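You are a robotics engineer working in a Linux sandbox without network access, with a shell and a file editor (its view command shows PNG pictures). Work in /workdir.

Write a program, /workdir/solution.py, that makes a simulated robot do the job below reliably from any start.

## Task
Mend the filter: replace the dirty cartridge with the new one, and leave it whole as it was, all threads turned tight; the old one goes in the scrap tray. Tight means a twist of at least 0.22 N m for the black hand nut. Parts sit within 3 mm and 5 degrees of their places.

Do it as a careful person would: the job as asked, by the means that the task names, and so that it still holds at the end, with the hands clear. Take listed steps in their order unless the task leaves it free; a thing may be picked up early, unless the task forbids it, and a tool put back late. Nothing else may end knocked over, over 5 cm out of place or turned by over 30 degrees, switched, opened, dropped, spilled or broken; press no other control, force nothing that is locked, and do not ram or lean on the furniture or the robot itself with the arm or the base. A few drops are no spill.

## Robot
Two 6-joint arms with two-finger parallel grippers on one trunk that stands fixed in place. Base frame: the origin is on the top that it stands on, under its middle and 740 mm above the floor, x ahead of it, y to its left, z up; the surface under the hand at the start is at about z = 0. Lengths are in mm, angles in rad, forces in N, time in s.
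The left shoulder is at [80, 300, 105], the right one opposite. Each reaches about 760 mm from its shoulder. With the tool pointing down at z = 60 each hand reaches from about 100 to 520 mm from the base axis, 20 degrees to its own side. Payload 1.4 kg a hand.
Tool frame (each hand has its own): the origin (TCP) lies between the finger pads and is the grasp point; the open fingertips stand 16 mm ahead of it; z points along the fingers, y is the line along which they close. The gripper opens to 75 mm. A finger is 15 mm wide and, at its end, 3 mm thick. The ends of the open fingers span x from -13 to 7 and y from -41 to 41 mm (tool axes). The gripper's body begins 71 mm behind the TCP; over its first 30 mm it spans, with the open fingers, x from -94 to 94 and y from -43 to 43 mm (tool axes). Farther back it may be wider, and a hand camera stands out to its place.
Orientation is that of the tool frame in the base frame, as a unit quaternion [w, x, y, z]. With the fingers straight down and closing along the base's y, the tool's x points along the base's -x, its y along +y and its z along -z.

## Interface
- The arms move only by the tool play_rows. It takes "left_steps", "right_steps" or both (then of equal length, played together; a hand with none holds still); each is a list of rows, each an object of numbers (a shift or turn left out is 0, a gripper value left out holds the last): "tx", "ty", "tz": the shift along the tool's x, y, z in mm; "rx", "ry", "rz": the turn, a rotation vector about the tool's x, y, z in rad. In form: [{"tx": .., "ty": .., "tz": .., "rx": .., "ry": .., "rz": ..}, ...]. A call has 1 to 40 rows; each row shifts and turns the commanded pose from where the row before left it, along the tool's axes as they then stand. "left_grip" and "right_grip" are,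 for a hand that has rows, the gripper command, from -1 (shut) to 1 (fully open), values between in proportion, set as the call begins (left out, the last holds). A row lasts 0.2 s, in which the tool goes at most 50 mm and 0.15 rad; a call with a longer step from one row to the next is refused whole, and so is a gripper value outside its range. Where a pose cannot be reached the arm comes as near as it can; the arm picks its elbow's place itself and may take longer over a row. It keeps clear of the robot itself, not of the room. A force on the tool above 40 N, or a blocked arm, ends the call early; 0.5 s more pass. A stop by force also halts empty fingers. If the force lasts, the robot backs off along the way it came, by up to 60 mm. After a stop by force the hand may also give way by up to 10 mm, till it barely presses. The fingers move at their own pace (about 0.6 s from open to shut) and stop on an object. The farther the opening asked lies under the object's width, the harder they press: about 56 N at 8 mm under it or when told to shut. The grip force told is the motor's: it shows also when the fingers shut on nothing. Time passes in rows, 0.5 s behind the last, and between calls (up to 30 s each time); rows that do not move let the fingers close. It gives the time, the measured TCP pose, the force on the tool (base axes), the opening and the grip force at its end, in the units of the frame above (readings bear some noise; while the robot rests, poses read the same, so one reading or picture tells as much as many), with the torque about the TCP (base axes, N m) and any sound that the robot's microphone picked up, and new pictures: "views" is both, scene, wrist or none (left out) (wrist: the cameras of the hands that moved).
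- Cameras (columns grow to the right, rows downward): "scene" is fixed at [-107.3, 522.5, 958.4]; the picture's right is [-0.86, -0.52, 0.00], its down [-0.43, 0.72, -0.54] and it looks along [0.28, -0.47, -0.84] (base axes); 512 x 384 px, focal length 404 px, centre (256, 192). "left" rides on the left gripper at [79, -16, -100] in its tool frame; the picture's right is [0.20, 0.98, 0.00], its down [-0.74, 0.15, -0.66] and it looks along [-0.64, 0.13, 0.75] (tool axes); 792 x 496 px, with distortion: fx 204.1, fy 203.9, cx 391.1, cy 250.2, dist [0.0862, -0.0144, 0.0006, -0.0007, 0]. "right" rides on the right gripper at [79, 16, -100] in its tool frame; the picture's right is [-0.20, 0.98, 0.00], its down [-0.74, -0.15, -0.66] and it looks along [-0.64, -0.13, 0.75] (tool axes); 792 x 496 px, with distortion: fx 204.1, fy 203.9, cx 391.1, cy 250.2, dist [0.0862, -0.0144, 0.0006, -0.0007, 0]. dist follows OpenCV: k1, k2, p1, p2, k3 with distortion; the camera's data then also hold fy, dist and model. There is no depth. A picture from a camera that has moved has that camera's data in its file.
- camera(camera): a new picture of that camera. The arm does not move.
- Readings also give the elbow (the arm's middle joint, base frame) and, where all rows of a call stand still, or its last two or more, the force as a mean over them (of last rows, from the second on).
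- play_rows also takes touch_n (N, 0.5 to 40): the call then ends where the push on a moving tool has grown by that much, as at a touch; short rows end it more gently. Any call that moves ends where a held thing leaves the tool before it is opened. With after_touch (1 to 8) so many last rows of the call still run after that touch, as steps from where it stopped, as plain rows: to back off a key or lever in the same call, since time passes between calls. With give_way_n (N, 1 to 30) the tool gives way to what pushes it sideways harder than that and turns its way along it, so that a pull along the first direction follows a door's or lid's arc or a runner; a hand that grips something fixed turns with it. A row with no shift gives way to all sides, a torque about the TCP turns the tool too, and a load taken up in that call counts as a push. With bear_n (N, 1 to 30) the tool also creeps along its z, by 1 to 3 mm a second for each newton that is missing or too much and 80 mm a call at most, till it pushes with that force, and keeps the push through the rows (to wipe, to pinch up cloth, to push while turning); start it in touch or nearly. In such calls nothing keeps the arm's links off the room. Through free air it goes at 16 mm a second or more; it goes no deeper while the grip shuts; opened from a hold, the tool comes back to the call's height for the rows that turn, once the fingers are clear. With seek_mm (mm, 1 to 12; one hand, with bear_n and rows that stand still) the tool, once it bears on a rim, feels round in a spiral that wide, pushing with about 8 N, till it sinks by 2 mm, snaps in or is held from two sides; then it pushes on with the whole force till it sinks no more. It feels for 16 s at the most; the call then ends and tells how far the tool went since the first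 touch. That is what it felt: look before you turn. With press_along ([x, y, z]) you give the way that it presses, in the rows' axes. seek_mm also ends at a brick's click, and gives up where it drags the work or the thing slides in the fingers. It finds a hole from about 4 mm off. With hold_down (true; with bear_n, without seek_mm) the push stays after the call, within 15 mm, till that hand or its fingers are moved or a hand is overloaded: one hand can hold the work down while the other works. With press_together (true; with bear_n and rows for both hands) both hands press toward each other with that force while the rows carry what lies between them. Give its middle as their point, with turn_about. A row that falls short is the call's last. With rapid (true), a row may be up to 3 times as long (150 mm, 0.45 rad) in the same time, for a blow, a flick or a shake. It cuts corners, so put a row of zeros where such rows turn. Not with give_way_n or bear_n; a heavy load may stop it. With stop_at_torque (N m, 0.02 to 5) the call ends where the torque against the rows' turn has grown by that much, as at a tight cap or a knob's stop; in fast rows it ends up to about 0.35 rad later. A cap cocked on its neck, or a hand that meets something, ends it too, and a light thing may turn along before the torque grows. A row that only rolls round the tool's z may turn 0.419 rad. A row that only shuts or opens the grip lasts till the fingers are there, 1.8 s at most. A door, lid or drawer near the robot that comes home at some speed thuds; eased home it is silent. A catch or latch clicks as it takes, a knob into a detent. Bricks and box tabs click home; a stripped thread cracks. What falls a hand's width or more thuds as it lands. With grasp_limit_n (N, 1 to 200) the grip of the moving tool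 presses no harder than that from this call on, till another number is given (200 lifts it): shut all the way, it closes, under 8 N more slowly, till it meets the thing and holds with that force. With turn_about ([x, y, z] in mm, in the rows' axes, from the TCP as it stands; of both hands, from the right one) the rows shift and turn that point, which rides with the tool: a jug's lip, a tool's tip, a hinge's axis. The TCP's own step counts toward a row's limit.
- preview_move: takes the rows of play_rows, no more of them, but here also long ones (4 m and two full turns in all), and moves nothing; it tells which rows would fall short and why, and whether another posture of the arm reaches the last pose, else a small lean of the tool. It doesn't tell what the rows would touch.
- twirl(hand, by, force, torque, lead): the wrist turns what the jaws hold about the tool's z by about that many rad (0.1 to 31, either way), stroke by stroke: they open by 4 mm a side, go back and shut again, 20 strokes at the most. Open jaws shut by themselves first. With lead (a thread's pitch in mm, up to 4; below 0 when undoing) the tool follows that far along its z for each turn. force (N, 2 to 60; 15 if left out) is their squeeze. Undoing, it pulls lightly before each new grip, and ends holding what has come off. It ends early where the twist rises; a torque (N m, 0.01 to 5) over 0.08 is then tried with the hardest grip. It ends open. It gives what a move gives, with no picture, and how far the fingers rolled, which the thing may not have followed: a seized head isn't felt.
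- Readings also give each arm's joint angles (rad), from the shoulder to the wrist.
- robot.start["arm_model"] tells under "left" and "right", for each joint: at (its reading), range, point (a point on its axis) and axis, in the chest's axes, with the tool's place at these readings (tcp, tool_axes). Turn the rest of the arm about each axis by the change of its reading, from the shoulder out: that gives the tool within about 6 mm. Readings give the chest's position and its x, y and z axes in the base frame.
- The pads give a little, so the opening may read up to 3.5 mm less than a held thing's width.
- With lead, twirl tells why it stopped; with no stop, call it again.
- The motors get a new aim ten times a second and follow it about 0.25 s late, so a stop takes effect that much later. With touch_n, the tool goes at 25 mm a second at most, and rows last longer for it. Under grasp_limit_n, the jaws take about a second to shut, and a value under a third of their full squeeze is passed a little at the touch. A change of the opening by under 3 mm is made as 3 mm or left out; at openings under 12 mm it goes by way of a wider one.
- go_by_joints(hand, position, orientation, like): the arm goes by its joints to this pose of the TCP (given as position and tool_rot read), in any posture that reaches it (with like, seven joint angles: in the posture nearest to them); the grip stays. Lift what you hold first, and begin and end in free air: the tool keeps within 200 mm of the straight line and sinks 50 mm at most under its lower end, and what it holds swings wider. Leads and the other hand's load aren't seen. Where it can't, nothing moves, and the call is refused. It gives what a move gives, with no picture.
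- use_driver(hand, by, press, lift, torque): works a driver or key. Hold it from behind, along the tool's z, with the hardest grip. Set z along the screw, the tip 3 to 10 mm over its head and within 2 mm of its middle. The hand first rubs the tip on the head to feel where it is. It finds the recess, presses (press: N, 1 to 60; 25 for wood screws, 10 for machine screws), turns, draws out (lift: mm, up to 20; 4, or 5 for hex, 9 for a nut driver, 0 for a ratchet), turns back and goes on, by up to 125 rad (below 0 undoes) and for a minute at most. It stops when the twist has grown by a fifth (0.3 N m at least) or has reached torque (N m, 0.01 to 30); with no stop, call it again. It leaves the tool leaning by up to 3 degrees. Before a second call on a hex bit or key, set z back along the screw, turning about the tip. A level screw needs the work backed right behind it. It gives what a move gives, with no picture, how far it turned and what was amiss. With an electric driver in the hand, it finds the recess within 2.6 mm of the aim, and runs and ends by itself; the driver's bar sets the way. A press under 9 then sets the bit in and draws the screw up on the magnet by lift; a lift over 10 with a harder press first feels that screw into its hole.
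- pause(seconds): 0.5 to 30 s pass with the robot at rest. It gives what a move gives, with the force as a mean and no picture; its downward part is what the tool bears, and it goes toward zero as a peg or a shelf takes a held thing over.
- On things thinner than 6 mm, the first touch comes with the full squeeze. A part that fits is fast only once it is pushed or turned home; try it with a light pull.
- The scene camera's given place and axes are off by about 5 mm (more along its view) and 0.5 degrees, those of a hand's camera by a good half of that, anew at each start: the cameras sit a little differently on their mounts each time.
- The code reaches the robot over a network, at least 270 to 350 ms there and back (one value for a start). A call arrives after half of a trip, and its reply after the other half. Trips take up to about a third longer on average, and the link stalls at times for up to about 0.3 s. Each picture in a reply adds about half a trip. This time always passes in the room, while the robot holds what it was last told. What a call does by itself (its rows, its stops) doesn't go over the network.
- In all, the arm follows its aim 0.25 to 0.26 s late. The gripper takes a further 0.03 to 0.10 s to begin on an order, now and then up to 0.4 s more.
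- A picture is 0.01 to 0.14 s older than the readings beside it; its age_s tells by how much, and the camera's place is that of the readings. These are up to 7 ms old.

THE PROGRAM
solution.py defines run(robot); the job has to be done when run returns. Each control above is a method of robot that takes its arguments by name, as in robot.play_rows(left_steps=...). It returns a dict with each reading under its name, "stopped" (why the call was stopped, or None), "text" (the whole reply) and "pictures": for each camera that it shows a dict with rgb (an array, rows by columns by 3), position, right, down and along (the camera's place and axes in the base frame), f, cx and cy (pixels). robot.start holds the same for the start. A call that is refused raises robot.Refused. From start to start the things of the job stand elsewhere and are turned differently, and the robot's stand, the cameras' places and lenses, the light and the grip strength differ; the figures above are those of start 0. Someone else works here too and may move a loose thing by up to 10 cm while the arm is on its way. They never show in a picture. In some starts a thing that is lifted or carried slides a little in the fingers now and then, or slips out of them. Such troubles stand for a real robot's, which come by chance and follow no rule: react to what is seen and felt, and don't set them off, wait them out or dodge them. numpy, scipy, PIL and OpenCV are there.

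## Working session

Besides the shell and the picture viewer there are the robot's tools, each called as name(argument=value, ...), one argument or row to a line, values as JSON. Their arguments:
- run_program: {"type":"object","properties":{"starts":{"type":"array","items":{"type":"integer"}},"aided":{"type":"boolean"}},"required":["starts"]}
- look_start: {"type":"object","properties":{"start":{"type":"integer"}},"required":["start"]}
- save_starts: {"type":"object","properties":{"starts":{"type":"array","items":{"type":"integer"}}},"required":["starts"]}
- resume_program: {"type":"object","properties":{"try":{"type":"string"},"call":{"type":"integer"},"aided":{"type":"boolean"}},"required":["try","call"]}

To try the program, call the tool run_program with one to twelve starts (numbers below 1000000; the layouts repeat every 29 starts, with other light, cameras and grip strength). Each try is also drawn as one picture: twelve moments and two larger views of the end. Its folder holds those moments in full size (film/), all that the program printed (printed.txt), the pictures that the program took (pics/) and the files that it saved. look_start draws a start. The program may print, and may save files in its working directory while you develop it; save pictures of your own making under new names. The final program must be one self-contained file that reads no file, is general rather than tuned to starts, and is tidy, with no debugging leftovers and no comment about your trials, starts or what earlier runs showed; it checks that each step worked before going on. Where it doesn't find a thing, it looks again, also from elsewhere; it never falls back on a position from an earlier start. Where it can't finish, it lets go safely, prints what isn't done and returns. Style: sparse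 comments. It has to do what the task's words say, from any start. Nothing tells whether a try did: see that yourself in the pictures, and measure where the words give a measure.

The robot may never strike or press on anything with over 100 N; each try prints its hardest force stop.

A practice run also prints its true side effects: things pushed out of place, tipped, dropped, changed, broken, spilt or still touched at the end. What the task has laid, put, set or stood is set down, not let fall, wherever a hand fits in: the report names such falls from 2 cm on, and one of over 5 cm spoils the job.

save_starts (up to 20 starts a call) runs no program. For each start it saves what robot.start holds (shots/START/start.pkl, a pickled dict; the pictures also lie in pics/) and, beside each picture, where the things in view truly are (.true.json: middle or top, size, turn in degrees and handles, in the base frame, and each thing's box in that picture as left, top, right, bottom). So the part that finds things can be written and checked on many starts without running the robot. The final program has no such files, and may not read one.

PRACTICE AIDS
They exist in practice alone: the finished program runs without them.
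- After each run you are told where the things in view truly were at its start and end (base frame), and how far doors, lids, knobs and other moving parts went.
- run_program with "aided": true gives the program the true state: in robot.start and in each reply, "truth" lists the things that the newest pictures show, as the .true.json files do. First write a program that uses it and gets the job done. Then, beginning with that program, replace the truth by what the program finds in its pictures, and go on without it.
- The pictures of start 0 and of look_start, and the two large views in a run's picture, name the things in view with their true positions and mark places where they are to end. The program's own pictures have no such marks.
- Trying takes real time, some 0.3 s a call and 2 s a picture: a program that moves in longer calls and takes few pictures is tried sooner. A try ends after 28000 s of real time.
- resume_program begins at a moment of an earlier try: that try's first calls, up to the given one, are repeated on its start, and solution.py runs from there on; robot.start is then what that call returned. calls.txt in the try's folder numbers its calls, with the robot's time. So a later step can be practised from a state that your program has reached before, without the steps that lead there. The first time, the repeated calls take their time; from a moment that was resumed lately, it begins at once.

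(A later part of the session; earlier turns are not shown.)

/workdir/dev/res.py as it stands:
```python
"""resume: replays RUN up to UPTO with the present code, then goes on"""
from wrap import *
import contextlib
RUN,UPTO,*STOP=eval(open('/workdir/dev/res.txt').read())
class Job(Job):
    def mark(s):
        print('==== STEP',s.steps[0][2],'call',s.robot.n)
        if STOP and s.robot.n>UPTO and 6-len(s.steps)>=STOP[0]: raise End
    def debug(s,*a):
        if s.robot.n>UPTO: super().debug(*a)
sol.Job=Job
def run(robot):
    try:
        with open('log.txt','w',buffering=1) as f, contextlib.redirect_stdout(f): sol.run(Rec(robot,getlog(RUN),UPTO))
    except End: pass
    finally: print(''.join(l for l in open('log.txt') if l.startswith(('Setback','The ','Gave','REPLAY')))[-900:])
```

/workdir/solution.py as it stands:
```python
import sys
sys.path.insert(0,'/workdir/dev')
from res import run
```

```bash
cd /workdir; sed -n 480,930p dev/sol.py
```

```text
            stopped = bool(reply["stopped"]) or "out of reach" in reply["text"]
            arm.ordered = part[-1]
            if stopped:
                self.call(arm, [{}] * 2)
                arm.anchor()
                break
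        self.check_fingers(arm)
        return stopped

    def check_fingers(self, arm):
        if arm.held and arm.opening < arm.held.grip.width - 6:
            thing, arm.held = arm.held, None
            thing.arm = None
            raise Trouble(f"the {thing.name} left the fingers")

    def call(self, arm, rows, **options):
        try:
            reply = self.robot.play_rows(**{arm.side + "_steps": rows}, **options)
        except self.robot.Refused as refusal:
            raise Trouble(f"a move was refused: {refusal}")
        for each in self.arms:
            each.read(reply)
            if each.held:
                each.held.pose = each.pose @ each.held.in_hand
        return reply

    def path(self, arm, start, goal, pace):
        """Eased steps from start to goal, swinging round the arm's foot."""
        swing = wrap(arm.bearing(goal[:3, 3]) - arm.bearing(start[:3, 3]))
        near = spin(arm.foot, -swing) @ goal
        shift, turn = near[:3, 3] - start[:3, 3], turn_of(inv(start) @ near)
        length = np.hypot(norm(shift), swing * max(arm.distance(p[:3, 3]) for p in (start, goal)))
        count = int(np.ceil(max(length / pace, (norm(turn) + abs(swing)) / min(0.09, pace / 200), 1e-3)))
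        even = np.arange(1, count + 1) / count
        shares = even - 0.45 * np.sin(2 * np.pi * even) / (2 * np.pi)
        poses = [spin(arm.foot, swing * t) @ frame(shift * t) @ start @ frame(turn=turn * t) for t in shares]
        if norm(turn) > 0.3 and min(arm.solve(pose)[1] for pose in poses) < -0.03:
            # the shortest turn leaves the wrist's range, so turn the way that the joints do
            first, last = (arm.solve(pose)[0] + arm.errors[:6] for pose in (start, goal))
            for pose, t in zip(poses[:-1], shares):
                pose[:3, :3] = arm.forward(first + t * (last - first))[:3, :3]
        return poses

    def move(self, arm, *goals, pace=25, **options):
        poses = [pose for a, b in zip((arm.goal, *goals), goals) for pose in self.path(arm, a, b, pace)]
        if self.play(arm, poses, **options):
            raise Trouble(f"the {arm.side} arm met something")
        arm.anchor()

    def feel(self, arm, goal, force=7, pace=5):
        """Go toward goal till something is truly in the way. Returns how far short of goal that is."""
        short = np.inf
        for _ in range(5):
            if not self.play(arm, self.path(arm, arm.goal, goal, pace), touch_n=force):
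                arm.anchor()
                return 0
            before, short = short, norm(step(arm.pose, goal)[:3])
            if short > before - 1.5:
                break
        return short

    def settle(self, arm, goal, within=1.0, lean=0.5, tries=3):
        """Nudge the tool past its joints' friction and sag till it rests at goal."""
        arm.anchor()
        if gap(arm.pose, goal) > 5:
            self.move(arm, goal, pace=8)
        for _ in range(tries):
            miss = step(arm.pose, goal)
            if norm(miss[:3]) < within and norm(miss[3:]) < rad(lean):
                break
            self.order(arm, [arm.ordered @ frame(*np.split(np.clip(0.8 * miss, -5, 5), 2))] * 2)
            arm.anchor()

    def grip(self, arm, opening, **options):
        self.order(arm, [arm.ordered] * 2, opening, **options)

    def cruising(self, arm):
        """The tool's height at which it, and what it holds, passes over everything."""
        return CARRY + arm.pose[2, 3] - arm.held.place[2] if arm.held else 200

    def aloft(self, arm, pose):
        return arm.within_reach(raised(pose, max(0, self.cruising(arm) - pose[2, 3])), pose)

    def travel(self, arm, goal, **options):
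        def plain(pose):
            if arm.held or is_plain(tilt_of(pose)):
                return pose
            return arm.post(np.clip(arm.distance(pose[:3, 3]), 200, 400), arm.bearing(pose[:3, 3]), 200, rad(30))

        way = [self.aloft(arm, arm.goal), self.aloft(arm, goal)]
        if norm(step(*way)[:3]) > 110:
            ends = [plain(pose) for pose in way]
            way[1:1] = [ends[0], *(arm.midway(pose, self.cruising(arm)) for pose in ends), ends[1]]
        self.move(arm, *way, goal, pace=18 if arm.held else 28, **options)


# ---------------------------------------------------------------- sight

class Watcher(Mover):
    """Keeps track of the things; every look also refines how far the arm's readings are off."""

    def __init__(self, robot):
        super().__init__(robot)
        self.base = Thing("filter", 0, None, Solid([(62, 0), (64.8, 5), (64.8, 20.9), (61.2, 29.1)], "pale"),
                          Solid([(48, 29.1), (47.5, 38.5)]), Solid([(4, 38.5), (4, ROD_TOP)]))
        self.housing = Thing("housing", 30, Grip(119, 12, 40.6, 45, (30, 35, 40), (-45, 45, -35, 35, -25, -10)),
                             Solid([(41.5, 0), (41.5, 92.4)]), Solid([(42, 92.5), (42, 95.4), (38.2, 99.6)], "blue"),
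                             Solid([(20.3, 99.6), (20.3, 114)], "blue"), hole(4.6, 114))
        self.nut = Thing("nut", 144, Grip(20, 12, 34.5, 30, (18, 22, 26), (-45, 45)), Solid([(10, 0), (10, 5.1)], "dark"),
                         Solid([(17.75, 5.1), (17.75, 16.9)], "dark"), hole(3.9, 0), hole(3.9, 16.9), pitches=(0, 1, 2))
        self.new = cartridge("new cartridge", "pale", (-45, 45, -35, 35, -25), hole(13, 0), hole(13, 90))
        self.old = cartridge("dirty cartridge", "dark", (20, 30, 40))
        self.base.riders = [self.old, self.housing, self.nut]
        self.things = [self.base, self.housing, self.nut, self.new, self.old]
        # both arms' errors and the place of the filter, with their covariance
        self.state = np.zeros(32)
        self.doubt = block_diag(*(arm.doubt for arm in self.arms), np.eye(2))
        self.spout = np.zeros(360)
        self.bare = np.zeros(GRID.shape[:2], bool)
        self.tray = None

    def rod(self, level):
        return apply(self.base.pose, UP * level)

    def picture(self, arm):
        view = View(self.call(arm, [{}], views="wrist")["pictures"][arm.side])
        self.check_fingers(arm)
        view.hand = view.pose @ inv(arm.mount)
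        lens = arm.lens_pose(arm.errors)
        for sign in (-1, 1):
            view.block(finger(np.r_[FINGER, FINGER_ROOT], sign, arm.opening), lens)
        view.blocked[332:, 197:588] = 1
        view.pose = arm.correct(view.hand) @ lens
        return view

    def contours(self, view, thing, pose, spacing=3.0, camera=None):
        """(shade, points, outward, along) for each stretch of a thing's outline that should show."""
        camera = view.pose if camera is None else camera
        body, solids, found = thing.body, thing.solids, []
        pose = pose @ body
        eye = apply(inv(pose), camera[:3, 3])
        spacing *= max(0.5, norm(eye - UP * thing.height / 2) / view.focal[0])
        others = [(inv(other.pose @ other.body) @ pose, s, 1.5) for other in self.things
                  if other is not thing and other.pose is not None for s in other.solids]
        for solid in solids:
            if not solid.shade:
                continue
            points, outward, along = outline(solid.profile, eye, spacing)
            keep = view.shows(view.project(apply(pose, points), camera))
            for link, rival, margin in [(np.eye(4), s, 0) for s in solids if s is not solid] + others:
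                if keep.any() and rival.shade != "hole":
                    there = apply(link, points[keep])
                    ways = apply(link, eye) - there
                    lost = crosses(there, ways, rival.profile, margin)
                    if rival.shade == solid.shade:
                        lost |= crosses(there, -ways, rival.profile, margin)
                    keep[keep] = ~lost
            if keep.any():
                found.append((solid.shade, apply(body, points[keep]), *(d[keep] @ body[:3, :3].T for d in (outward, along))))
        return found

    def finger_contours(self, arm):
        along = np.diff(FINGER, axis=0)
        steps = [(j, t) for j, n in enumerate((14, 4, 2, 8, 10)) for t in (np.arange(n) + 0.5) / n]
        points = np.array([FINGER[j] + along[j] * t for j, t in steps])
        outward = np.array([((0, -1, 0), (0, -1, 1), (0, 0, 1), (0, 1, 0.2), (0, 1, 0.2))[j] for j, _ in steps])
        along = np.array([along[j] / norm(along[j]) for j, _ in steps])
        return [("finger", finger(points, s, arm.opening) - (0, arm.outward / 2, 0), outward * (1, s, 1), along * (1, s, 1))
                for s in (-1, 1)]

    def search(self, view, thing, poses, shifts, posts=np.zeros((0, 4))):
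        """Which of the poses, moved by one of the shifts, fits the thing's outline to the picture best: (score, pose)."""
        blurred = {shade: cv2.GaussianBlur(image, (0, 0), 1.2) for shade, image in view.shades.items()}
        best = (0.0, np.eye(4))
        for pose in poses:
            votes = []
            free = (norm((pose[:3, 3] + shifts)[:, None, :2] - posts[:, :2], axis=-1) > posts[:, 2] + thing.radius - 15).all(1)
            for shade, points, outward, along in self.contours(view, thing, pose, 5 if view.focal[0] < 300 else 2.5):
                normal = view.across(points, outward, along, inv(pose) @ view.pose)[1]
                pixels = view.project(apply(pose, points) + shifts[:, None])
                fall = view.sample(blurred[shade], pixels - 2 * normal) - view.sample(blurred[shade], pixels + 2 * normal)
                votes.append(np.tanh(fall / 0.2) * view.shows(pixels))
            if votes:
                scores = free * np.hstack(votes).sum(1) / (sum(v.shape[1] for v in votes) + 8)
                best = max(best, (scores.max(), frame(shifts[scores.argmax()]) @ pose), key=lambda b: b[0])
        return best

    def scan(self, view, thing, centre, radius):
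        """Search within radius of centre for a thing at its present pitch: (score, pose)."""
        tiles = lattice(radius + 18, radius + 18, 0, 36)
        tiles = centre + tiles[norm(tiles, axis=1) <= radius + 18]
        yaws = nudges = [0]
        if thing.pitch == 1:
            pixels = view.project(tiles[:, None] + lattice(24, 24, 0, 6) + UP * thing.radius)
            tiles = tiles[(view.shows(pixels) & ~view.sample(view.wood, pixels, 0)).sum(1) > 2]
            yaws, nudges = np.arange(0, thing.period, rad(15)), rad(np.arange(-12, 13, 2))
        posts = TRUNK if thing is self.base else self.posts([thing])
        poses = [frame(tile, UP * yaw) for tile in tiles for yaw in yaws]
        rough = self.search(view, thing, poses, lattice(18, 18, 0, 3), posts)[1]
        return self.search(view, thing, [rough @ frame(turn=UP * nudge) for nudge in nudges], lattice(8, 8, 0, 1), posts)

    def adjust(self, arm, view, thing, spread, reaches=(8, 5, 2.5), blob=None):
        """Fit a thing's outline (or the fingers') in a hand's picture. Returns whether it matched."""
        own = np.arange(15) + 15 * self.arms.index(arm)
        prior = np.r_[self.state, np.zeros(6)]
        weight = inv(block_diag(self.doubt, np.diag(np.square([*spread, 0.1 if thing and thing.pitch == 1 else 1e-3]))))

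        def poses(x):
            hand, change = arm.correct(view.hand, x[own]), frame(x[32:35], x[35:])
            if thing is None:
                pose = hand
            elif thing.arm:
                pivot = frame(apply(thing.body, UP * min(thing.grip.level - 8, thing.height - 5)))
                pose = hand @ thing.in_hand @ pivot @ change @ inv(pivot)
            else:
                place = x[30:32] if thing is self.base else thing.place[:2]
                pivot = frame(UP * thing.height * (thing is self.housing))
                pose = frame((*place, thing.floor), UP * heading_of(thing.pose)) @ pivot @ change @ inv(pivot)
            return hand @ arm.lens_pose(x[own]), pose, hand

        def misses(x):
            camera, pose, _ = poses(x)
            return ((view.project(points, inv(pose) @ camera) - targets) * normals).sum(1)

        x = prior.copy()
        for reach in reaches:
            camera, pose, _ = poses(x)
            parts = []
            for shade, *contour in self.contours(view, thing, pose, camera=camera) if thing else self.finger_contours(arm):
                pixels, normal = view.across(*contour, inv(pose) @ camera)
                if reach:
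                    pixels, found = view.edges(shade, pixels, normal, reach)
                else:
                    pixels, found = blob[(normal @ blob.T).argmax(1)], np.full(len(pixels), shade == "blue")
                parts.append((contour[0][found], pixels[found], normal[found], found))
            if sum(len(part[0]) for part in parts) < 15:
                self.debug(view, thing, np.zeros((1, 2)), np.zeros(1), 0, 0, pose)  # dbg
                return False
            points, targets, normals, found = (np.concatenate(column) for column in zip(*parts))
            noise = max(0.3, (reach or 8) / 8) * np.sqrt(max(1, len(points) / 20))
            for _ in range(4):
                miss, slope = misses(x), np.zeros((len(points), 38))
                for k in np.r_[own, 30:38]:
                    slope[:, k] = (misses(x + 1e-4 * np.eye(38)[k]) - miss) / 1e-4
                trust = 1 / (1 + (miss / max(0.5, (reach or 8) / 4, np.median(np.abs(miss)))) ** 2) / noise ** 2
                certainty = weight + slope.T @ (slope * trust[:, None])
                x = x - np.linalg.solve(certainty, weight @ (x - prior) + slope.T @ (trust * miss))
        self.debug(view, thing, targets, misses(x), (np.abs(misses(x)) < 0.9).sum() / len(found), (x - prior) @ weight @ (x - prior), poses(x)[1])  # dbg
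        if (np.abs(misses(x)) < 0.9).sum() < 0.55 * len(found) or (x - prior) @ weight @ (x - prior) > 60:
            return False
        view.pose, pose, hand = poses(x)
        self.state, self.doubt = x[:32], inv(certainty)[:32, :32]
        arm.errors = self.state[own]
        if thing:
            thing.pose = pose
            if thing.arm:
                thing.in_hand = inv(hand) @ pose
        return True

    def suppose(self, thing, pose):
        thing.stand(pose[:3, 3], heading_of(pose))
        if thing is self.base:
            self.state[30:] = pose[:2, 3]
            self.doubt = block_diag(self.doubt[:30, :30], 12 ** 2 * np.eye(2))
            self.spout *= 0.1

    def lock_on(self, arm, view):
        """First sight of the filter, when the arm may still be centimetres off: start from its blue cap."""
        count, labels, stats, middles = cv2.connectedComponentsWithStats((view.shades["blue"] > 0.22).astype(np.uint8))
        offs = norm(middles - view.project(self.rod(125)), axis=1)
        for k in sorted((k for k in range(1, count) if stats[k, 4] > 400 and offs[k] < 160), key=lambda k: offs[k]):
            blob = cv2.convexHull(np.argwhere(labels == k)[:, ::-1].astype(np.float32))[:, 0]
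            if self.adjust(arm, view, self.base, FIXED, (0, 0, 0, 5, 14, 9, 5, 2.5, 2.5), blob):
                return True
        return False

    def pick_out(self, arm, view, thing, centre, radius):
        """Search a picture for a thing within radius of centre; one that has tumbled may lie in any way."""
        before = thing.pose, thing.floor, thing.pitch, self.state.copy(), self.doubt
        finds = []
        for thing.pitch in thing.pitches if thing.tumbled else [thing.pitch]:
            finds.append((*self.scan(view, thing, centre, radius), thing.pitch))
        print("search", thing.name, [(round(float(a), 2), p[:2, 3].round().tolist(), round(np.degrees(heading_of(p))), k) for a, p, k in finds])  # dbg
        score, pose, thing.pitch = max(finds, key=lambda find: find[0])
        if score > 0.45:
            self.suppose(thing, pose)
            if self.adjust(arm, view, thing, FIXED if thing is self.base else LOOSE):
                return True
        thing.pose, thing.floor, thing.pitch, self.state, self.doubt = before
        return False

    def sight(self, arm, thing, view=None):
        """Look at a thing on the table, and follow it if it has been moved."""
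        view = view or self.picture(arm)
        spread = FIXED if thing is self.base else LOOSE
        seen = not thing.tumbled and any(self.adjust(arm, view, thing, spread, r) for r in ((8, 5, 2.5), (16, 10, 5, 2.5)))
        seen = seen or self.pick_out(arm, view, thing, thing.place * FLAT + UP * thing.floor, 130)
        if seen and thing is self.base:
            self.spout += view.spout_votes(thing.place)
        return seen

    def check_hold(self, arm, view=None):
        """See how the held thing now lies in the fingers. If it can't be made out, reckon with the worst."""
        view = view or self.picture(arm)
        thing, hand = arm.held, arm.correct(view.hand)
        poses = [hand @ frame(turn=(0, swing, 0)) @ thing.taken @ frame(-UP * drop)
                 for swing in rad(np.arange(-24, 25, 4)) for drop in range(0, thing.grip.slack, 8)]
        stays = self.search(view, thing, [hand @ thing.in_hand], lattice(1, 1, 1, 1))[0]
        score, pose = self.search(view, thing, poses, lattice(8, 0, 4, 2) @ hand[:3, :3].T)
        print("hold", round(stays, 2), round(score, 2), step(hand @ thing.in_hand, pose).round(2))  # dbg
        guesses = [thing.in_hand, inv(hand) @ pose]
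        for thing.in_hand in guesses[::-1] if score > max(stays + 0.1, 0.6) else guesses:
            if self.adjust(arm, view, thing, HELD, (6, 4, 2.5)):
                return True
        thing.in_hand = thing.taken @ frame(-UP * thing.grip.slack)
        thing.pose = hand @ thing.in_hand
        return False

    def level_on_rod(self, arm, thing, guess):
        """The height of the foot of a part on the filter's rod, or None if it isn't seen there."""
        riders, pose, view = self.base.riders, thing.pose, self.picture(arm)
        self.base.riders = [rider for rider in riders if rider is not thing]
        thing.stand(self.base.place * FLAT + UP * guess)
        self.sight(arm, self.base, view)
        thing.stand(self.base.place * FLAT + UP * guess)
        seen = self.adjust(arm, view, thing, ON_ROD) or self.adjust(arm, view, thing, ASKEW, (16, 10, 5, 2.5))
        level = thing.place[2] - self.base.place[2] if seen else None
        self.base.riders, thing.pose = riders, pose
        return level

    def see_tray(self, view):
        """Match the tray's shape to the red in a picture, which may show only a part of it."""
        if self.old.arm:
            rims = polar(self.old.radius, rad(np.arange(0, 360, 20))[:, None], (0, self.old.height))
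            view.block(apply(self.old.pose @ self.old.body, rims.reshape(-1, 3)))
        red = view.plan(view.red, 27).astype(np.float32)
        votes = 2 * red - view.plan(np.ones_like(view.red), 27)
        cells = np.stack(np.mgrid[-30:31, -30:31, :1], -1)[:, :, 0] * CELL
        best = (0, None)
        for yaw in rad(np.arange(0, 180, 6)):
            beyond = (np.abs(apply(frame(turn=-UP * yaw), cells))[..., :2] - TRAY).max(-1)
            inside, around = (beyond < 0).astype(np.float32), ((beyond > 15) & (beyond < 35)).astype(np.float32)
            scores = (cv2.filter2D(votes, -1, inside) - cv2.filter2D(red, -1, around)) / inside.sum()
            middle = GRID[np.unravel_index(scores.argmax(), scores.shape)]
            best = max(best, (scores.max(), frame(middle + UP * 4, UP * yaw)), key=lambda b: b[0])
        print("tray", round(float(best[0]), 2), best[1] is not None and (best[1][:2, 3].round(), round(np.degrees(heading_of(best[1])))))  # dbg
        if best[0] > 0.3:
            self.tray = best[1]
        return best[0] > 0.3

    def posts(self, apart=()):
        """What stands in a hand's way, as (x, y, radius, top)."""
        posts = [*TRUNK] + [(*arm.foot[:2], 45, 10) for arm in self.arms]
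        for thing in self.things:
            if thing not in apart and thing.pose is not None and not thing.arm:
                posts += [(*thing.place[:2], max(r for r, _ in s.profile), thing.floor + s.profile[-1][1]) for s in thing.solids]
        votes = gaussian_filter1d(self.spout, 2, mode="wrap")
        for angle in rad(np.flatnonzero(votes >= 0.75 * votes.max())):
            posts += [(*(self.base.place + polar(radius, angle))[:2], 14, 130) for radius in (112, 137, 160)]
        bare = cv2.morphologyEx(self.bare.astype(np.uint8), cv2.MORPH_OPEN, np.ones((7, 7)))
        if self.tray is not None:
            rim = [(*TRAY * way / np.abs(way).max(), 0) for way in polar(1, rad(np.arange(0, 360, 15)))[:, :2]]
            posts += [(x, y, 8, 30) for x, y, _ in apply(self.tray, rim)]
            bare |= (np.abs(apply(inv(self.tray), GRID)[..., :2]) < TRAY + 20).all(-1)
        # whatever covers much of the table farther off, such as the leaflet, is taken to rise steeply from its edge
        covered = (cv2.morphologyEx(bare, cv2.MORPH_CLOSE, np.ones((21, 21))) == 0) & (GRID[..., 0] > 330)
        cells = np.dstack([GRID[..., :2], np.full(bare.shape, 16), 30 + 2 * CELL * covered.cumsum(0)])
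        return np.r_[posts, cells[::5, ::5][covered[::5, ::5]]]


# ---------------------------------------------------------------- the job

class Job(Watcher):
    def __init__(self, robot):
        super().__init__(robot)
        self.busy = None
        self.steps = [(self.nut, self.put_aside, "take off the nut"),
                      (self.housing, self.put_aside, "take off the housing"),
                      (self.old, self.put_in_tray, "put the dirty cartridge in the tray"),
                      (self.new, self.put_on_base, "fit the new cartridge"),
                      (self.housing, self.put_on_base, "put the housing back"),
                      (self.nut, self.screw_on, "tighten the nut")]

    def mend(self):
        self.survey()
        while self.steps:
            self.mark()  # dbg
            self.transfer(*self.steps[0][:2])
            del self.steps[0]

    def transfer(self, thing, put):
        """Take a thing and put it. After a setback, or with a grip that doesn't suit, set it aside and begin anew."""
        for attempt in range(16):
            try:
                if not thing.arm:
                    self.take(thing, put)
                way = put if thing.well_held else self.put_aside
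                way(thing.arm, thing)
                if way == put and not (thing.pitch and thing is not self.old):
                    return
            except Trouble as trouble:
                print(f"Setback with the {thing.name}: {trouble}")
                self.recover(thing)
                if attempt > 1 and put == self.put_in_tray and self.in_tray(thing):
                    return
        raise Trouble(f"there were too many setbacks with the {thing.name}")

    def recover(self, thing):
        arm = self.busy
        thing.well_held = False
        if not arm.held:
            self.grip(arm, OPEN)
        self.move(arm, self.aloft(arm, arm.goal), pace=8)
        if thing.arm:
            return
        mounted = thing in self.base.riders
        if mounted or thing.pose is not None and self.near_rod(thing, thing.place):
            thing.pitch, guess = 0, thing.seat if mounted else ROD_TOP if thing is self.nut else thing.home + 4
            for turn in (0, 0.7, -0.7):
                self.travel(arm, self.viewpoint(arm, self.base.place, 10, 205, turn, 27))
                level = self.level_on_rod(arm, thing, guess)
                if level is not None:
                    return self.mount(thing, level)
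        self.unmount(thing)
        thing.tumbled = True
        self.find(thing)

    def in_tray(self, thing):
        return self.tray is not None and not thing.arm and (np.abs(apply(inv(self.tray), thing.place)[:2]) < TRAY - 20).all()

    def near_rod(self, thing, place):
        return norm((place - self.base.place)[:2]) < thing.radius + 20

    def mount(self, thing, level):
        if thing.arm:
            thing.arm.held = None
        thing.seat, thing.arm, thing.pose, thing.tumbled = level, None, None, False
        self.unmount(thing)
        self.base.riders.append(thing)

    def unmount(self, thing):
        self.base.riders = [rider for rider in self.base.riders if rider is not thing]

    def use(self, arm):
        if self.busy not in (None, arm):
            self.park(self.busy)
        self.busy = arm

    def park(self, arm):
        self.travel(arm, arm.post(220, 0.55 * arm.outward, 215, rad(25)))
```

```bash
cd /workdir; sed -n 930,1380p dev/sol.py
```

```text
    def withdraw(self):
        """Set down whatever is still held and take the hands clear."""
        for arm in self.arms:
            for ending in (self.put_aside, self.put_straight_down):
                try:
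                    if arm.held:
                        ending(arm, arm.held)
                except Trouble as trouble:
                    print(f"Setback in letting go: {trouble}")
        if self.busy:
            self.grip(self.busy, OPEN)
            self.park(self.busy)

    # ------------------------------------------------------------ finding things

    def survey(self):
        for arm in self.arms:
            self.move(arm, frame((-40, 0, 30)) @ arm.goal, arm.post(190, 0, 230, rad(25)), grip=OPEN)
        scene = View(self.robot.start["pictures"]["scene"])
        self.suppose(self.base, self.scan(scene, self.base, np.array([230.0, 0, 0]), 220)[1])
        for arm in sorted(self.arms, key=lambda arm: -arm.distance(self.base.place)):
            self.use(arm)
            self.calibrate(arm)
            for bearing in (0, 0.9 * arm.outward):
                self.travel(arm, arm.post(175, bearing, 200, rad(17)))
                view = self.picture(arm)
                self.bare |= view.plan(view.wood)
                self.see_tray(view)
                if self.new.pose is None:
                    self.pick_out(arm, view, self.new, arm.foot + polar(200, bearing), 210)
        if self.new.pose is None:
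            self.find(self.new)
        if self.tray is None:
            self.find_tray()

    def viewpoint(self, arm, place, back, height, turn, tilt):
        heading = arm.bearing(place) + turn
        pose = aim(place * FLAT + polar(-back, heading, height), heading, rad(tilt))
        return arm.within_reach(pose, arm.post(270, arm.bearing(place), height, rad(30)))

    def calibrate(self, arm):
        """Learn the arm's errors from its fingers and from the filter, seen from several sides."""
        for back, turn in ((70, 0), (120, 0), (90, 0.4), (90, -0.4)):
            self.move(arm, self.viewpoint(arm, self.base.place, back, 250, turn, 27))
            view = self.picture(arm)
            self.adjust(arm, view, None, FIXED, (10, 5, 2.5))
            if self.lock_on(arm, view) or self.pick_out(arm, view, self.base, self.base.place * FLAT, 220):
                break
        else:
            raise Trouble("the filter was not found")
        for viewpoint in ((20, 210, 0.9, 25), (20, 210, -0.9, 25), (40, 200, 0, 40), (10, 200, 0, 20)):
            self.move(arm, self.viewpoint(arm, self.base.place, *viewpoint))
            view = self.picture(arm)
            self.adjust(arm, view, None, FIXED, (5, 2.5))
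            if self.sight(arm, self.base, view):
                self.bare |= view.plan(view.wood)

    def lookouts(self, near):
        """Pictures of the table from many sides, the likeliest first: (arm, view, middle of what it shows)."""
        posts = [(arm, radius, bearing) for arm in self.arms for radius in (175, 270) for bearing in (-1.1, -0.4, 0.4, 1.1)]
        for arm, radius, bearing in sorted(posts, key=lambda p: norm(p[0].foot + polar(p[1] + 20, p[2]) - near * FLAT)):
            self.use(arm)
            self.travel(arm, arm.post(radius, bearing, 200, rad(20)))
            view = self.picture(arm)
            self.bare |= view.plan(view.wood)
            yield arm, view, arm.foot + polar(radius + 20, bearing)

    def find(self, thing):
        near, thing.pose = self.base.place if thing.pose is None else thing.place, None
        for arm, view, middle in self.lookouts(near):
            if self.pick_out(arm, view, thing, middle, 210):
                return
        raise Trouble(f"the {thing.name} was not found")

    def find_tray(self):
        if not any(self.see_tray(view) for _, view, _ in self.lookouts(self.busy.pose[:3, 3])):
            raise Trouble("the tray was not found")

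    # ------------------------------------------------------------ choosing how to stand

    def stance(self, arm, thing, place, tilt):
        """The best heading for holding a thing at place, by room in the joints and round the hand: (merit, heading)."""
        on_rod = norm((place - self.base.place)[:2]) < 20
        posts = self.posts([thing, self.base] if on_rod else [thing])
        sweep = (-1, 0, 1) if on_rod and thing is self.nut else (0,)
        lift = CARRY - place[2] + max(0, thing.grip.slack - 15) if on_rod else 60
        options = []
        for heading in {round(thing.facing(arm.bearing(place) + turn, tilt), 4) for turn in 0.25 * np.arange(-8, 9)}:
            poses = [thing.grasp(place, heading + s, tilt) for s in sweep]
            higher = [raised(pose, lift) for pose in poses]
            if is_plain(tilt):
                higher.append(arm.midway(poses[0], CARRY + thing.grip.level))
            room, clear = arm.room(*poses, *higher), min(clearance(pose, posts) for pose in poses)
            merit = min(clear, 30) + 5 * min(clear - 10, 0) + 100 * min(room, 0.15) + 3000 * min(room - 0.03, 0)
            options.append((merit - 6 * abs(heading - arm.bearing(place)), heading))
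        return max(options)

    def choose(self, thing, places):
        """The arm and the lean that suit holding a thing at all the places: (merit, arm, lean)."""
        options = []
        for arm in sorted(self.arms, key=lambda arm: max(map(arm.distance, places))):
            options += [(min(self.stance(arm, thing, place, tilt)[0] for place in places) - 2 - rank, arm, tilt)
                        for rank, tilt in enumerate(rad(thing.grip.fallen if thing.pitch else thing.grip.standing))]
            best = max(options, key=lambda option: option[0])
            if best[0] > 10:
                break
        return best

    def vacant_spot(self, arm, thing, low):
        """Bare table in the arm's easy reach, well in from the edge and away from all else; for a low way there, close by."""
        bare = cv2.morphologyEx(self.bare.astype(np.uint8), cv2.MORPH_CLOSE, np.ones((3, 3)))
        space = cv2.distanceTransform(bare, cv2.DIST_L2, 5) * CELL
        posts = self.posts([thing])
        spots = []
        for ring, ray in np.ndindex(8 if low else 5, 31):
            spot = arm.foot + polar(210 + 25 * ring, 0.1 * ray - 1.5)
            way = np.linspace(spot, thing.place, 8)[:7 if low else 1, None, :2]
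            gaps = norm(posts[:, :2] - way, axis=-1) - posts[:, 2] + 40 * (posts[:, 3] < 40)
            free = space[tuple(((spot - GRID[0, 0])[:2] / CELL).astype(int))]
            detour = norm((spot - thing.place)[:2]) / 2 if low else norm(spot - self.base.place) / 25 + 2 * abs(ring - 2)
            apart = 2 * min(free, 90) + min(gaps.min() - thing.radius, 105) + 4 * min(gaps.min() - 60, 0)
            spots.append((apart + min(spot[0], 220) / 4 - detour, spot))
        for _, spot in sorted(spots, key=lambda s: -s[0])[:60]:
            merit, heading = self.stance(arm, thing, spot, thing.lean)
            if merit > 15:
                print("spot", spot.round(), round(_), round(merit), "lean", round(np.degrees(thing.lean)), "turn", round(heading - arm.bearing(spot), 2))  # dbg
                return spot, heading
        raise Trouble("there is no free spot on the table")

    # ------------------------------------------------------------ taking

    def place_of(self, thing):
        return self.rod(thing.seat) if thing in self.base.riders else thing.place

    def take(self, thing, put):
        """Pick a thing up with a grip that suits the way it is to be put, or else for handing it on."""
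        if put == self.put_in_tray and self.tray is None:
            self.find_tray()
        mounted = thing in self.base.riders
        self.doubt[30:, 30:] += np.eye(2)
        for _ in range(5):
            place, thing.well_held = self.place_of(thing), put == self.put_aside
            if put != self.put_aside and (thing is self.old or not thing.pitch):
                end = self.tray[:3, 3] if thing is self.old else self.rod(thing.home)
                merit, arm, tilt = self.choose(thing, [place, end])
                thing.well_held = mounted or merit > -20
            if put == self.put_aside or not thing.well_held:
                merit, arm, tilt = self.choose(thing, [place])
            self.use(arm)
            heading = self.stance(arm, thing, place, tilt)[1]
            print("take", thing.name, "pitch", thing.pitch, thing.well_held, arm.side, place.round(), "tilt", np.degrees(tilt).round(), "turn", round(heading - arm.bearing(place), 2), "merit", round(merit), "spout", gaussian_filter1d(self.spout, 2, mode="wrap").argmax())  # dbg
            if self.approach(arm, thing, heading, tilt):
                break
        else:
            raise Trouble("it does not stay in one place")
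        if mounted and thing is self.nut:
            self.unscrew(arm, heading, tilt)
        else:
            self.squeeze(arm, thing)
            self.hold(arm, thing, self.place_of(thing))
        self.move(arm, raised(arm.goal, 20), pace=5)
        self.check_hold(arm)
        if mounted:
            self.settle(arm, thing.carried(self.rod(thing.place[2]), heading_of(arm.pose)), tries=1)
            self.move(arm, thing.carried(self.rod(CARRY), heading_of(arm.pose)), pace=9)

    def approach(self, arm, thing, heading, tilt):
        """Bring the open fingers round a thing, looking on the way. False if it turns out to stand elsewhere."""
        def target():
            return thing.grasp(self.place_of(thing), heading, tilt)

        top, pitch = self.aloft(arm, target())[2, 3] - target()[2, 3], thing.pitch
        for lift in (top, 40, 0) if top > 70 else (top, 0):
            goal = raised(target(), lift)
            if lift == top:
                self.travel(arm, goal, grip=OPEN)
            elif lift:
                self.move(arm, goal, pace=18)
            elif self.feel(arm, raised(goal, 3), 10) > 6:
                raise Trouble("the fingers met something on the way down")
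            else:
                self.settle(arm, goal, tries=1)
                thing.tumbled = False
            if lift == top and not is_plain(tilt):
                continue
            if thing in self.base.riders:
                seen = self.sight(arm, self.base) or self.level_on_rod(arm, thing, thing.seat) is not None
            else:
                seen = self.sight(arm, thing)
            if lift and not seen:
                raise Trouble("it is not seen where it stood")
            if thing.pitch != pitch or gap(raised(target(), lift), goal) > (30 if lift else 12):
                return False
        self.settle(arm, target())
        return True

    def squeeze(self, arm, thing, force=None):
        self.grip(arm, 0, grasp_limit_n=force or thing.grip.force)
        if abs(arm.opening - thing.grip.width) > 3:
            self.grip(arm, 0)
        if abs(arm.opening - thing.grip.width) > 4:
            raise Trouble(f"the fingers closed to {arm.opening:.0f} mm")

    def hold(self, arm, thing, place):
        """Note how a thing lies in the shut fingers. A fallen one that has to stand is counted a quarter turn further up."""
        pose = frame(place, UP * (heading_of(arm.pose) - np.pi * (tilt_of(arm.pose) > 0)))
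        if thing.pitch and thing is not self.old:
            pose = pose @ thing.body
            thing.pitch -= 1
            pose = pose @ inv(thing.body)
        thing.in_hand = inv(arm.pose) @ pose
        thing.in_hand[1, 3] -= apply(thing.in_hand @ thing.body, UP * thing.grip.level)[1]
        thing.arm, arm.held, thing.pose, thing.taken = arm, thing, pose, thing.in_hand
        self.unmount(thing)

    # ------------------------------------------------------------ setting down

    def beside_rod(self, arm, thing, toward, heading):
        swing = np.copysign(thing.radius + 30, arm.bearing(toward) - arm.bearing(self.base.place))
        return spin(arm.foot, swing / arm.distance(self.base.place)) @ thing.carried(self.rod(CARRY), heading)

    def top_up(self, arm, thing):
        """Look at the hold and make up for any slide, so that the thing passes over the rod. Returns the last view."""
        for _ in range(3):
            view = self.picture(arm)
            self.check_hold(arm, view)
            if thing.place[2] > CARRY - 6:
                break
            self.move(arm, self.aloft(arm, arm.goal), pace=9)
        return view

    def pass_rod(self, arm, goal):
        if self.feel(arm, arm.within_reach(goal, raised(goal, -30)), 8) > 3:
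            raise Trouble("it met the rod")

    def carry(self, arm, thing, place, heading):
        if self.near_rod(thing, thing.place):
            self.top_up(arm, thing)
            self.pass_rod(arm, self.beside_rod(arm, thing, place, heading_of(arm.pose)))
        self.travel(arm, thing.carried(place, heading))

    def carry_to_rod(self, arm, thing, heading):
        if not self.near_rod(thing, thing.place):
            beside = self.beside_rod(arm, thing, thing.place, heading)
            self.travel(arm, arm.within_reach(frame(polar(-60, arm.bearing(beside[:3, 3]))) @ beside, beside))
        self.sight(arm, self.base, self.top_up(arm, thing))
        self.pass_rod(arm, thing.carried(self.rod(CARRY), heading))

    def release(self, arm, thing, place):
        arm.held = None
        thing.stand(place, heading_of(thing.pose))
        self.grip(arm, OPEN)
        self.move(arm, arm.within_reach(raised(arm.goal, 45), arm.goal), pace=10)

    def set_down(self, arm, thing, spot, heading):
        for height in (30, 20):
            if self.feel(arm, thing.carried(spot + UP * height, heading), 10) > 8:
                raise Trouble("something is in its way")
            if height == 30:
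                self.check_hold(arm)
        self.feel(arm, thing.carried(spot - UP * (7 + thing.slide), heading), 5, 3)
        if thing.place[2] > spot[2] + 6:
            raise Trouble("something is under it")
        self.release(arm, thing, thing.place * FLAT + UP * spot[2])
        if not self.sight(arm, thing):
            raise Trouble("it does not stand where it was put")

    def put_aside(self, arm, thing):
        low = thing.pose[2, 2] < 0.85 or not is_plain(thing.lean)
        spot, heading = self.vacant_spot(arm, thing, low)
        if low:
            self.move(arm, arm.within_reach(raised(arm.goal, 40), arm.goal), pace=9)
            if self.feel(arm, thing.carried(spot + UP * 45, heading), 12, 10) > 8:
                raise Trouble("something is in its way")
        else:
            self.carry(arm, thing, spot + UP * 60, heading)
        self.set_down(arm, thing, spot, heading)

    def put_straight_down(self, arm, thing):
        self.feel(arm, raised(arm.goal, -thing.place[2] - 7 - thing.slide), 5)
        self.release(arm, thing, thing.place * FLAT)

    def put_in_tray(self, arm, thing):
        for _ in range(3):
            planned = self.tray[:3, 3]
            heading = self.stance(arm, thing, planned, thing.lean)[1]
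            self.carry(arm, thing, planned + UP * 100, heading)
            view = self.picture(arm)
            self.check_hold(arm, view)
            if not self.see_tray(view):
                break
            if norm(self.tray[:3, 3] - planned) < 30:
                self.move(arm, thing.carried(self.tray[:3, 3] + UP * 50, heading), pace=12)
                return self.set_down(arm, thing, self.tray[:3, 3], heading)
        self.tray = None
        raise Trouble("the tray is not where it was")

    def line_up(self, arm, thing, heading, levels, aside=0):
        """Lower a held part over the rod by stages, looking and correcting at each."""
        def over(level):
            return thing.carried(self.rod(level) + aside, heading)

        self.doubt[30:, 30:] += np.eye(2)
        for level in levels:
            if level == CARRY:
                self.carry_to_rod(arm, thing, heading)
            elif self.feel(arm, over(level), 8) > 4 and thing.place[2] > self.base.place[2] + level + 3:
                raise Trouble("it caught on the way down")
            for _ in range(3):
                view = self.picture(arm)
                if not (self.check_hold(arm, view) and (self.sight(arm, self.base, view) or level == CARRY)):
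                    raise Trouble("it is not seen over the filter")
                off = gap(arm.pose, over(level))
                self.settle(arm, over(level), 1.0, 0.4)
                if off < 8:
                    break
        return over

    def put_on_base(self, arm, thing):
        heading = self.stance(arm, thing, self.rod(thing.home), thing.lean)[1]
        levels = (CARRY, 68, 43) if thing is self.housing else (CARRY, 55)
        for _ in range(4):
            over = self.line_up(arm, thing, heading, levels)
            self.feel(arm, over(thing.home - 5), 6, 2)
            if thing.place[2] < self.base.place[2] + thing.home + 4:
                break
            levels = levels[-1:]
        else:
            raise Trouble("it does not go home")
        self.release(arm, thing, thing.place)
        self.mount(thing, thing.home)
        level = self.level_on_rod(arm, thing, thing.home + 1)
        if level is None or level > thing.home + 3.5:
            thing.seat = level or thing.home
            raise Trouble("it does not sit on its seat")

    # ------------------------------------------------------------ the nut

    def on_thread(self, heading, tilt):
        return self.nut.grasp(self.rod(self.nut.seat), heading, tilt)

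    def stroke(self, arm, tilt, end, rate, lead=PITCH, pull=0, **options):
        """Turn the hand about the rod to the heading end, following the thread. Returns whether it was stopped."""
        start = end + wrap(heading_of(arm.goal) - end)
        angles = np.linspace(start, end, int(abs(end - start) / rate) + 2)[1:]
        poses = [raised(self.on_thread(a, tilt), (a - start) * lead / (2 * np.pi)) for a in angles]
        stopped = self.play(arm, poses + [raised(poses[-1], pull)] * (3 if pull else 0), **options)
        self.nut.seat += wrap(heading_of(arm.pose) - start) * lead / (2 * np.pi)
        return stopped

    def regrip(self, arm, tilt, heading, look, force=None):
        """Let go of the nut, swing back and take it again."""
        self.grip(arm, 47)
        self.stroke(arm, tilt, heading, 0.13, lead=0)
        if look:
            level = self.level_on_rod(arm, self.nut, self.nut.seat)
            print("nut level", self.nut.seat, level)  # dbg
            if level is not None:
                self.nut.seat += np.clip(level - self.nut.seat, -1.5, 1.5) / 2
        self.settle(arm, self.on_thread(heading, tilt), 1.5, 1, 1)
        self.squeeze(arm, self.nut, force)

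    def comes_away(self, arm):
        """After a light pull: whether the nut went up with the hand."""
        return arm.pose[2, 3] - self.on_thread(0, tilt_of(arm.pose))[2, 3] > 3

    def unscrew(self, arm, heading, tilt):
        for count in range(45):
            self.regrip(arm, tilt, heading - 1, look=count % 5 == 4, force=None if count else 45)
            if self.stroke(arm, tilt, heading + 1, 0.12, pull=4.5):
                raise Trouble("it does not turn")
            if self.comes_away(arm):
                self.hold(arm, self.nut, self.rod(arm.pose[2, 3] - self.base.place[2] - self.nut.grip.level))
                return
        raise Trouble("it does not come off")

    def start_thread(self, arm, heading):
        """Set the held nut on the rod's end and turn it till the thread holds it."""
        nut, levels = self.nut, (CARRY, ROD_TOP + 5)
        for ahead, left in ((-1.2, 0), (-3.7, 0), (1.3, 0), (-1.2, 2.5), (-1.2, -2.5), (3.8, 0), (-6, 0)):
            aside = apply(frame(turn=UP * (heading + 1)), (ahead, left, 0))
            over = self.line_up(arm, nut, heading + 1, levels, aside)
            self.feel(arm, over(ROD_TOP - 3), 4, 1)
            level = ROD_TOP - 2
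            turns = [spin(self.rod(level) + aside, -a) @ over(level - a * PITCH / (2 * np.pi)) for a in np.linspace(0, 2, 21)]
            self.play(arm, turns)
            low = nut.place[2]
            self.play(arm, [raised(turns[-1], low - self.base.place[2] - level + 5)] * 3)
            print("thread", ahead, left, low, nut.place[2] - low)  # dbg
            if nut.place[2] < low + 2.6:
                self.play(arm, [raised(turns[-1], 1.5)] * 2)
                return self.mount(nut, ROD_TOP - 0.5)
            self.move(arm, raised(arm.goal, 3), over(ROD_TOP + 7), pace=15)
            levels = levels[-1:]
        raise Trouble("its thread does not catch")

    def screw_on(self, arm, nut):
        tilt = np.clip(nut.lean, *rad([15, 28]))
        heading = self.stance(arm, nut, self.rod(ROD_TOP), tilt)[1]
        self.start_thread(arm, heading)
        for count in range(45):
            self.regrip(arm, tilt, heading + 1, look=count % 5 == 0)
            stopped = self.stroke(arm, tilt, heading - 1, 0.1, stop_at_torque=0.15)
            if (stopped or nut.seat < nut.home - 0.5) and self.tighten(arm, tilt, heading):
                break
        else:
            raise Trouble("it does not get tight")
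        self.grip(arm, OPEN)
        self.move(arm, raised(arm.goal, 25), pace=10)
        level = self.level_on_rod(arm, nut, nut.home)
        print("final level", level)  # dbg
        if level is None or level > nut.home + 3.5:
            raise Trouble("it is not down on the housing")

    def tighten(self, arm, tilt, heading):
        """Turn on by small steps till the twist is there, bearing down so that the filter stays put. False if the nut runs."""
        self.grip(arm, 47)
        self.stroke(arm, tilt, heading + 0.8, 0.13, lead=0)
        self.stroke(arm, tilt, heading + 0.5, 0.1, lead=0)
        friction = np.clip(arm.moment[2], 0.02, 0.15)
        self.squeeze(arm, self.nut, 45)
        twists, sink = np.zeros(1), 0
        for angle in heading + np.arange(0.45, -0.8, -0.05):
            sink = np.clip(sink + (12 - arm.force[2]) / 8, 0, 5)
            self.play(arm, [raised(self.on_thread(angle, tilt), -sink)] * 3)
            twists = np.r_[twists, arm.moment[2] - friction]
            tight = min(twists[-2:]) > TWIST or sum(twists > TWIST - 0.08) > 6
            if tight or len(twists) > 8 and max(twists[-3:]) < 0.12:
                break
        self.order(arm, [arm.reading] * 2)
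        if tight:
            print(f"The nut is tight at about {twists[-2:].mean():.2f} N m")
        return tight


def run(robot):
    job = Job(robot)
    try:
        job.mend()
    except Trouble as trouble:
        print(f"Gave up, as {trouble}. Not done: {', '.join(name for *_, name in job.steps)}.")
    else:
        print("The filter is mended.")
    try:
        job.withdraw()
    except Trouble as trouble:
        print(f"The hands may not be clear, as {trouble}.")
```

```bash
cd /workdir/dev; cat build.py; cat stub.sh; time python mock.py 0 1 3 8 2>&1 | tail -20
```

```text
"""writes ../solution.py from sol.py without the dbg lines, and lists unused names"""
import ast,re,collections
src=''.join(l for l in open('/workdir/dev/sol.py') if not l.rstrip().endswith('# dbg'))
open('/workdir/solution.py','w').write(src)
tree=ast.parse(src)
words=collections.Counter(re.findall(r'[A-Za-z_]\w*',src))
for n in ast.walk(tree):
    if isinstance(n,(ast.FunctionDef,ast.ClassDef)) and words[n.name]<2: print('unused def',n.name)
    if isinstance(n,ast.FunctionDef):
        st={x.id for x in ast.walk(n) if isinstance(x,ast.Name) and isinstance(x.ctx,ast.Store)}|{a.arg for a in n.args.args}
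        ld={x.id for x in ast.walk(n) if isinstance(x,ast.Name) and isinstance(x.ctx,ast.Load)}
        u=st-ld-{'_','self'}
        if u: print('unused in',n.name,u)
for n in tree.body:
    if isinstance(n,ast.Assign) and words[n.targets[0].id]<2: print('unused',n.targets[0].id)
st={x.attr for x in ast.walk(tree) if isinstance(x,ast.Attribute) and isinstance(x.ctx,ast.Store)}
ld={x.attr for x in ast.walk(tree) if isinstance(x,ast.Attribute) and isinstance(x.ctx,ast.Load)}
print('unused attrs',st-ld, 'lines',src.count('\n'),'longest',max(map(len,src.split('\n'))))
printf "import sys\nsys.path.insert(0,'/workdir/dev')\nfrom ${1:-wrap} import run\n" > /workdir/solution.py
    take housing pitch 0 True right [ 332. -449.    0.] tilt 35.0 turn -0.0 merit 42 spout 23
    take nut pitch 0 True right [ 319. -274.    0.] tilt 26.0 turn 0.0 merit 41 spout 23
## 3 calls 308 rows 3208 pics 76 room 0.03 gap 25 take off the nut [ 249. -142.  188.] 20s
    take nut pitch 0 True right [ 214. -105.  144.] tilt 26.0 turn 0.0 merit 41 spout 53
    spot [ 300. -401.    0.] 328 45 lean 26 turn -0.0
    take housing pitch 0 True right [ 214. -105.   30.] tilt 35.0 turn 0.0 merit 42 spout 53
    spot [ 222. -504.    0.] 321 45 lean 35 turn -0.0
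    take dirty cartridge pitch 0 True left [ 214. -105.   30.] tilt 35.0 turn 0.0 merit 36 spout 53
    take new cartridge pitch 0 True right [ 294. -233.    0.] tilt 30.0 turn 0.0 merit 40 spout 53
    take housing pitch 0 True right [ 222. -504.    0.] tilt 35.0 turn 0.0 merit 42 spout 53
    take nut pitch 0 True right [ 300. -401.    0.] tilt 26.0 turn 0.0 merit 41 spout 53
## 8 calls 310 rows 3218 pics 76 room 0.04 gap 25 take off the nut [258.  53. 188.] 21s
    take nut pitch 0 True left [239.   6. 144.] tilt 26.0 turn 0.0 merit 41 spout 128
    spot [267. 187.   0.] 325 45 lean 26 turn 0.0
    take housing pitch 0 True left [239.   6.  30.] tilt 35.0 turn 0.0 merit 42 spout 128
    spot [201. 576.   0.] 305 45 lean 35 turn -0.0
    take dirty cartridge pitch 0 True left [239.   6.  30.] tilt 40.0 turn -0.75 merit 32 spout 128
    take new cartridge pitch 0 True right [ 277. -336.    0.] tilt 30.0 turn -0.25 merit 39 spout 128
    take housing pitch 0 True left [201. 576.   0.] tilt 35.0 turn 0.0 merit 42 spout 128
    take nut pitch 0 True left [267. 187.   0.] tilt 26.0 turn 0.0 merit 41 spout 128
real	1m22.493s
user	1m22.539s
sys	0m0.080s
```

```bash
cd /workdir; cp dev/sol.py dev/sol_026.py; python dev/build.py; cp solution.py dev/final_026.py; grep -c dbg solution.py; python -m pyflakes solution.py 2>&1 | head
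```

```text
unused attrs set() lines 1365 longest 129
0
python3.13: No module named pyflakes
```

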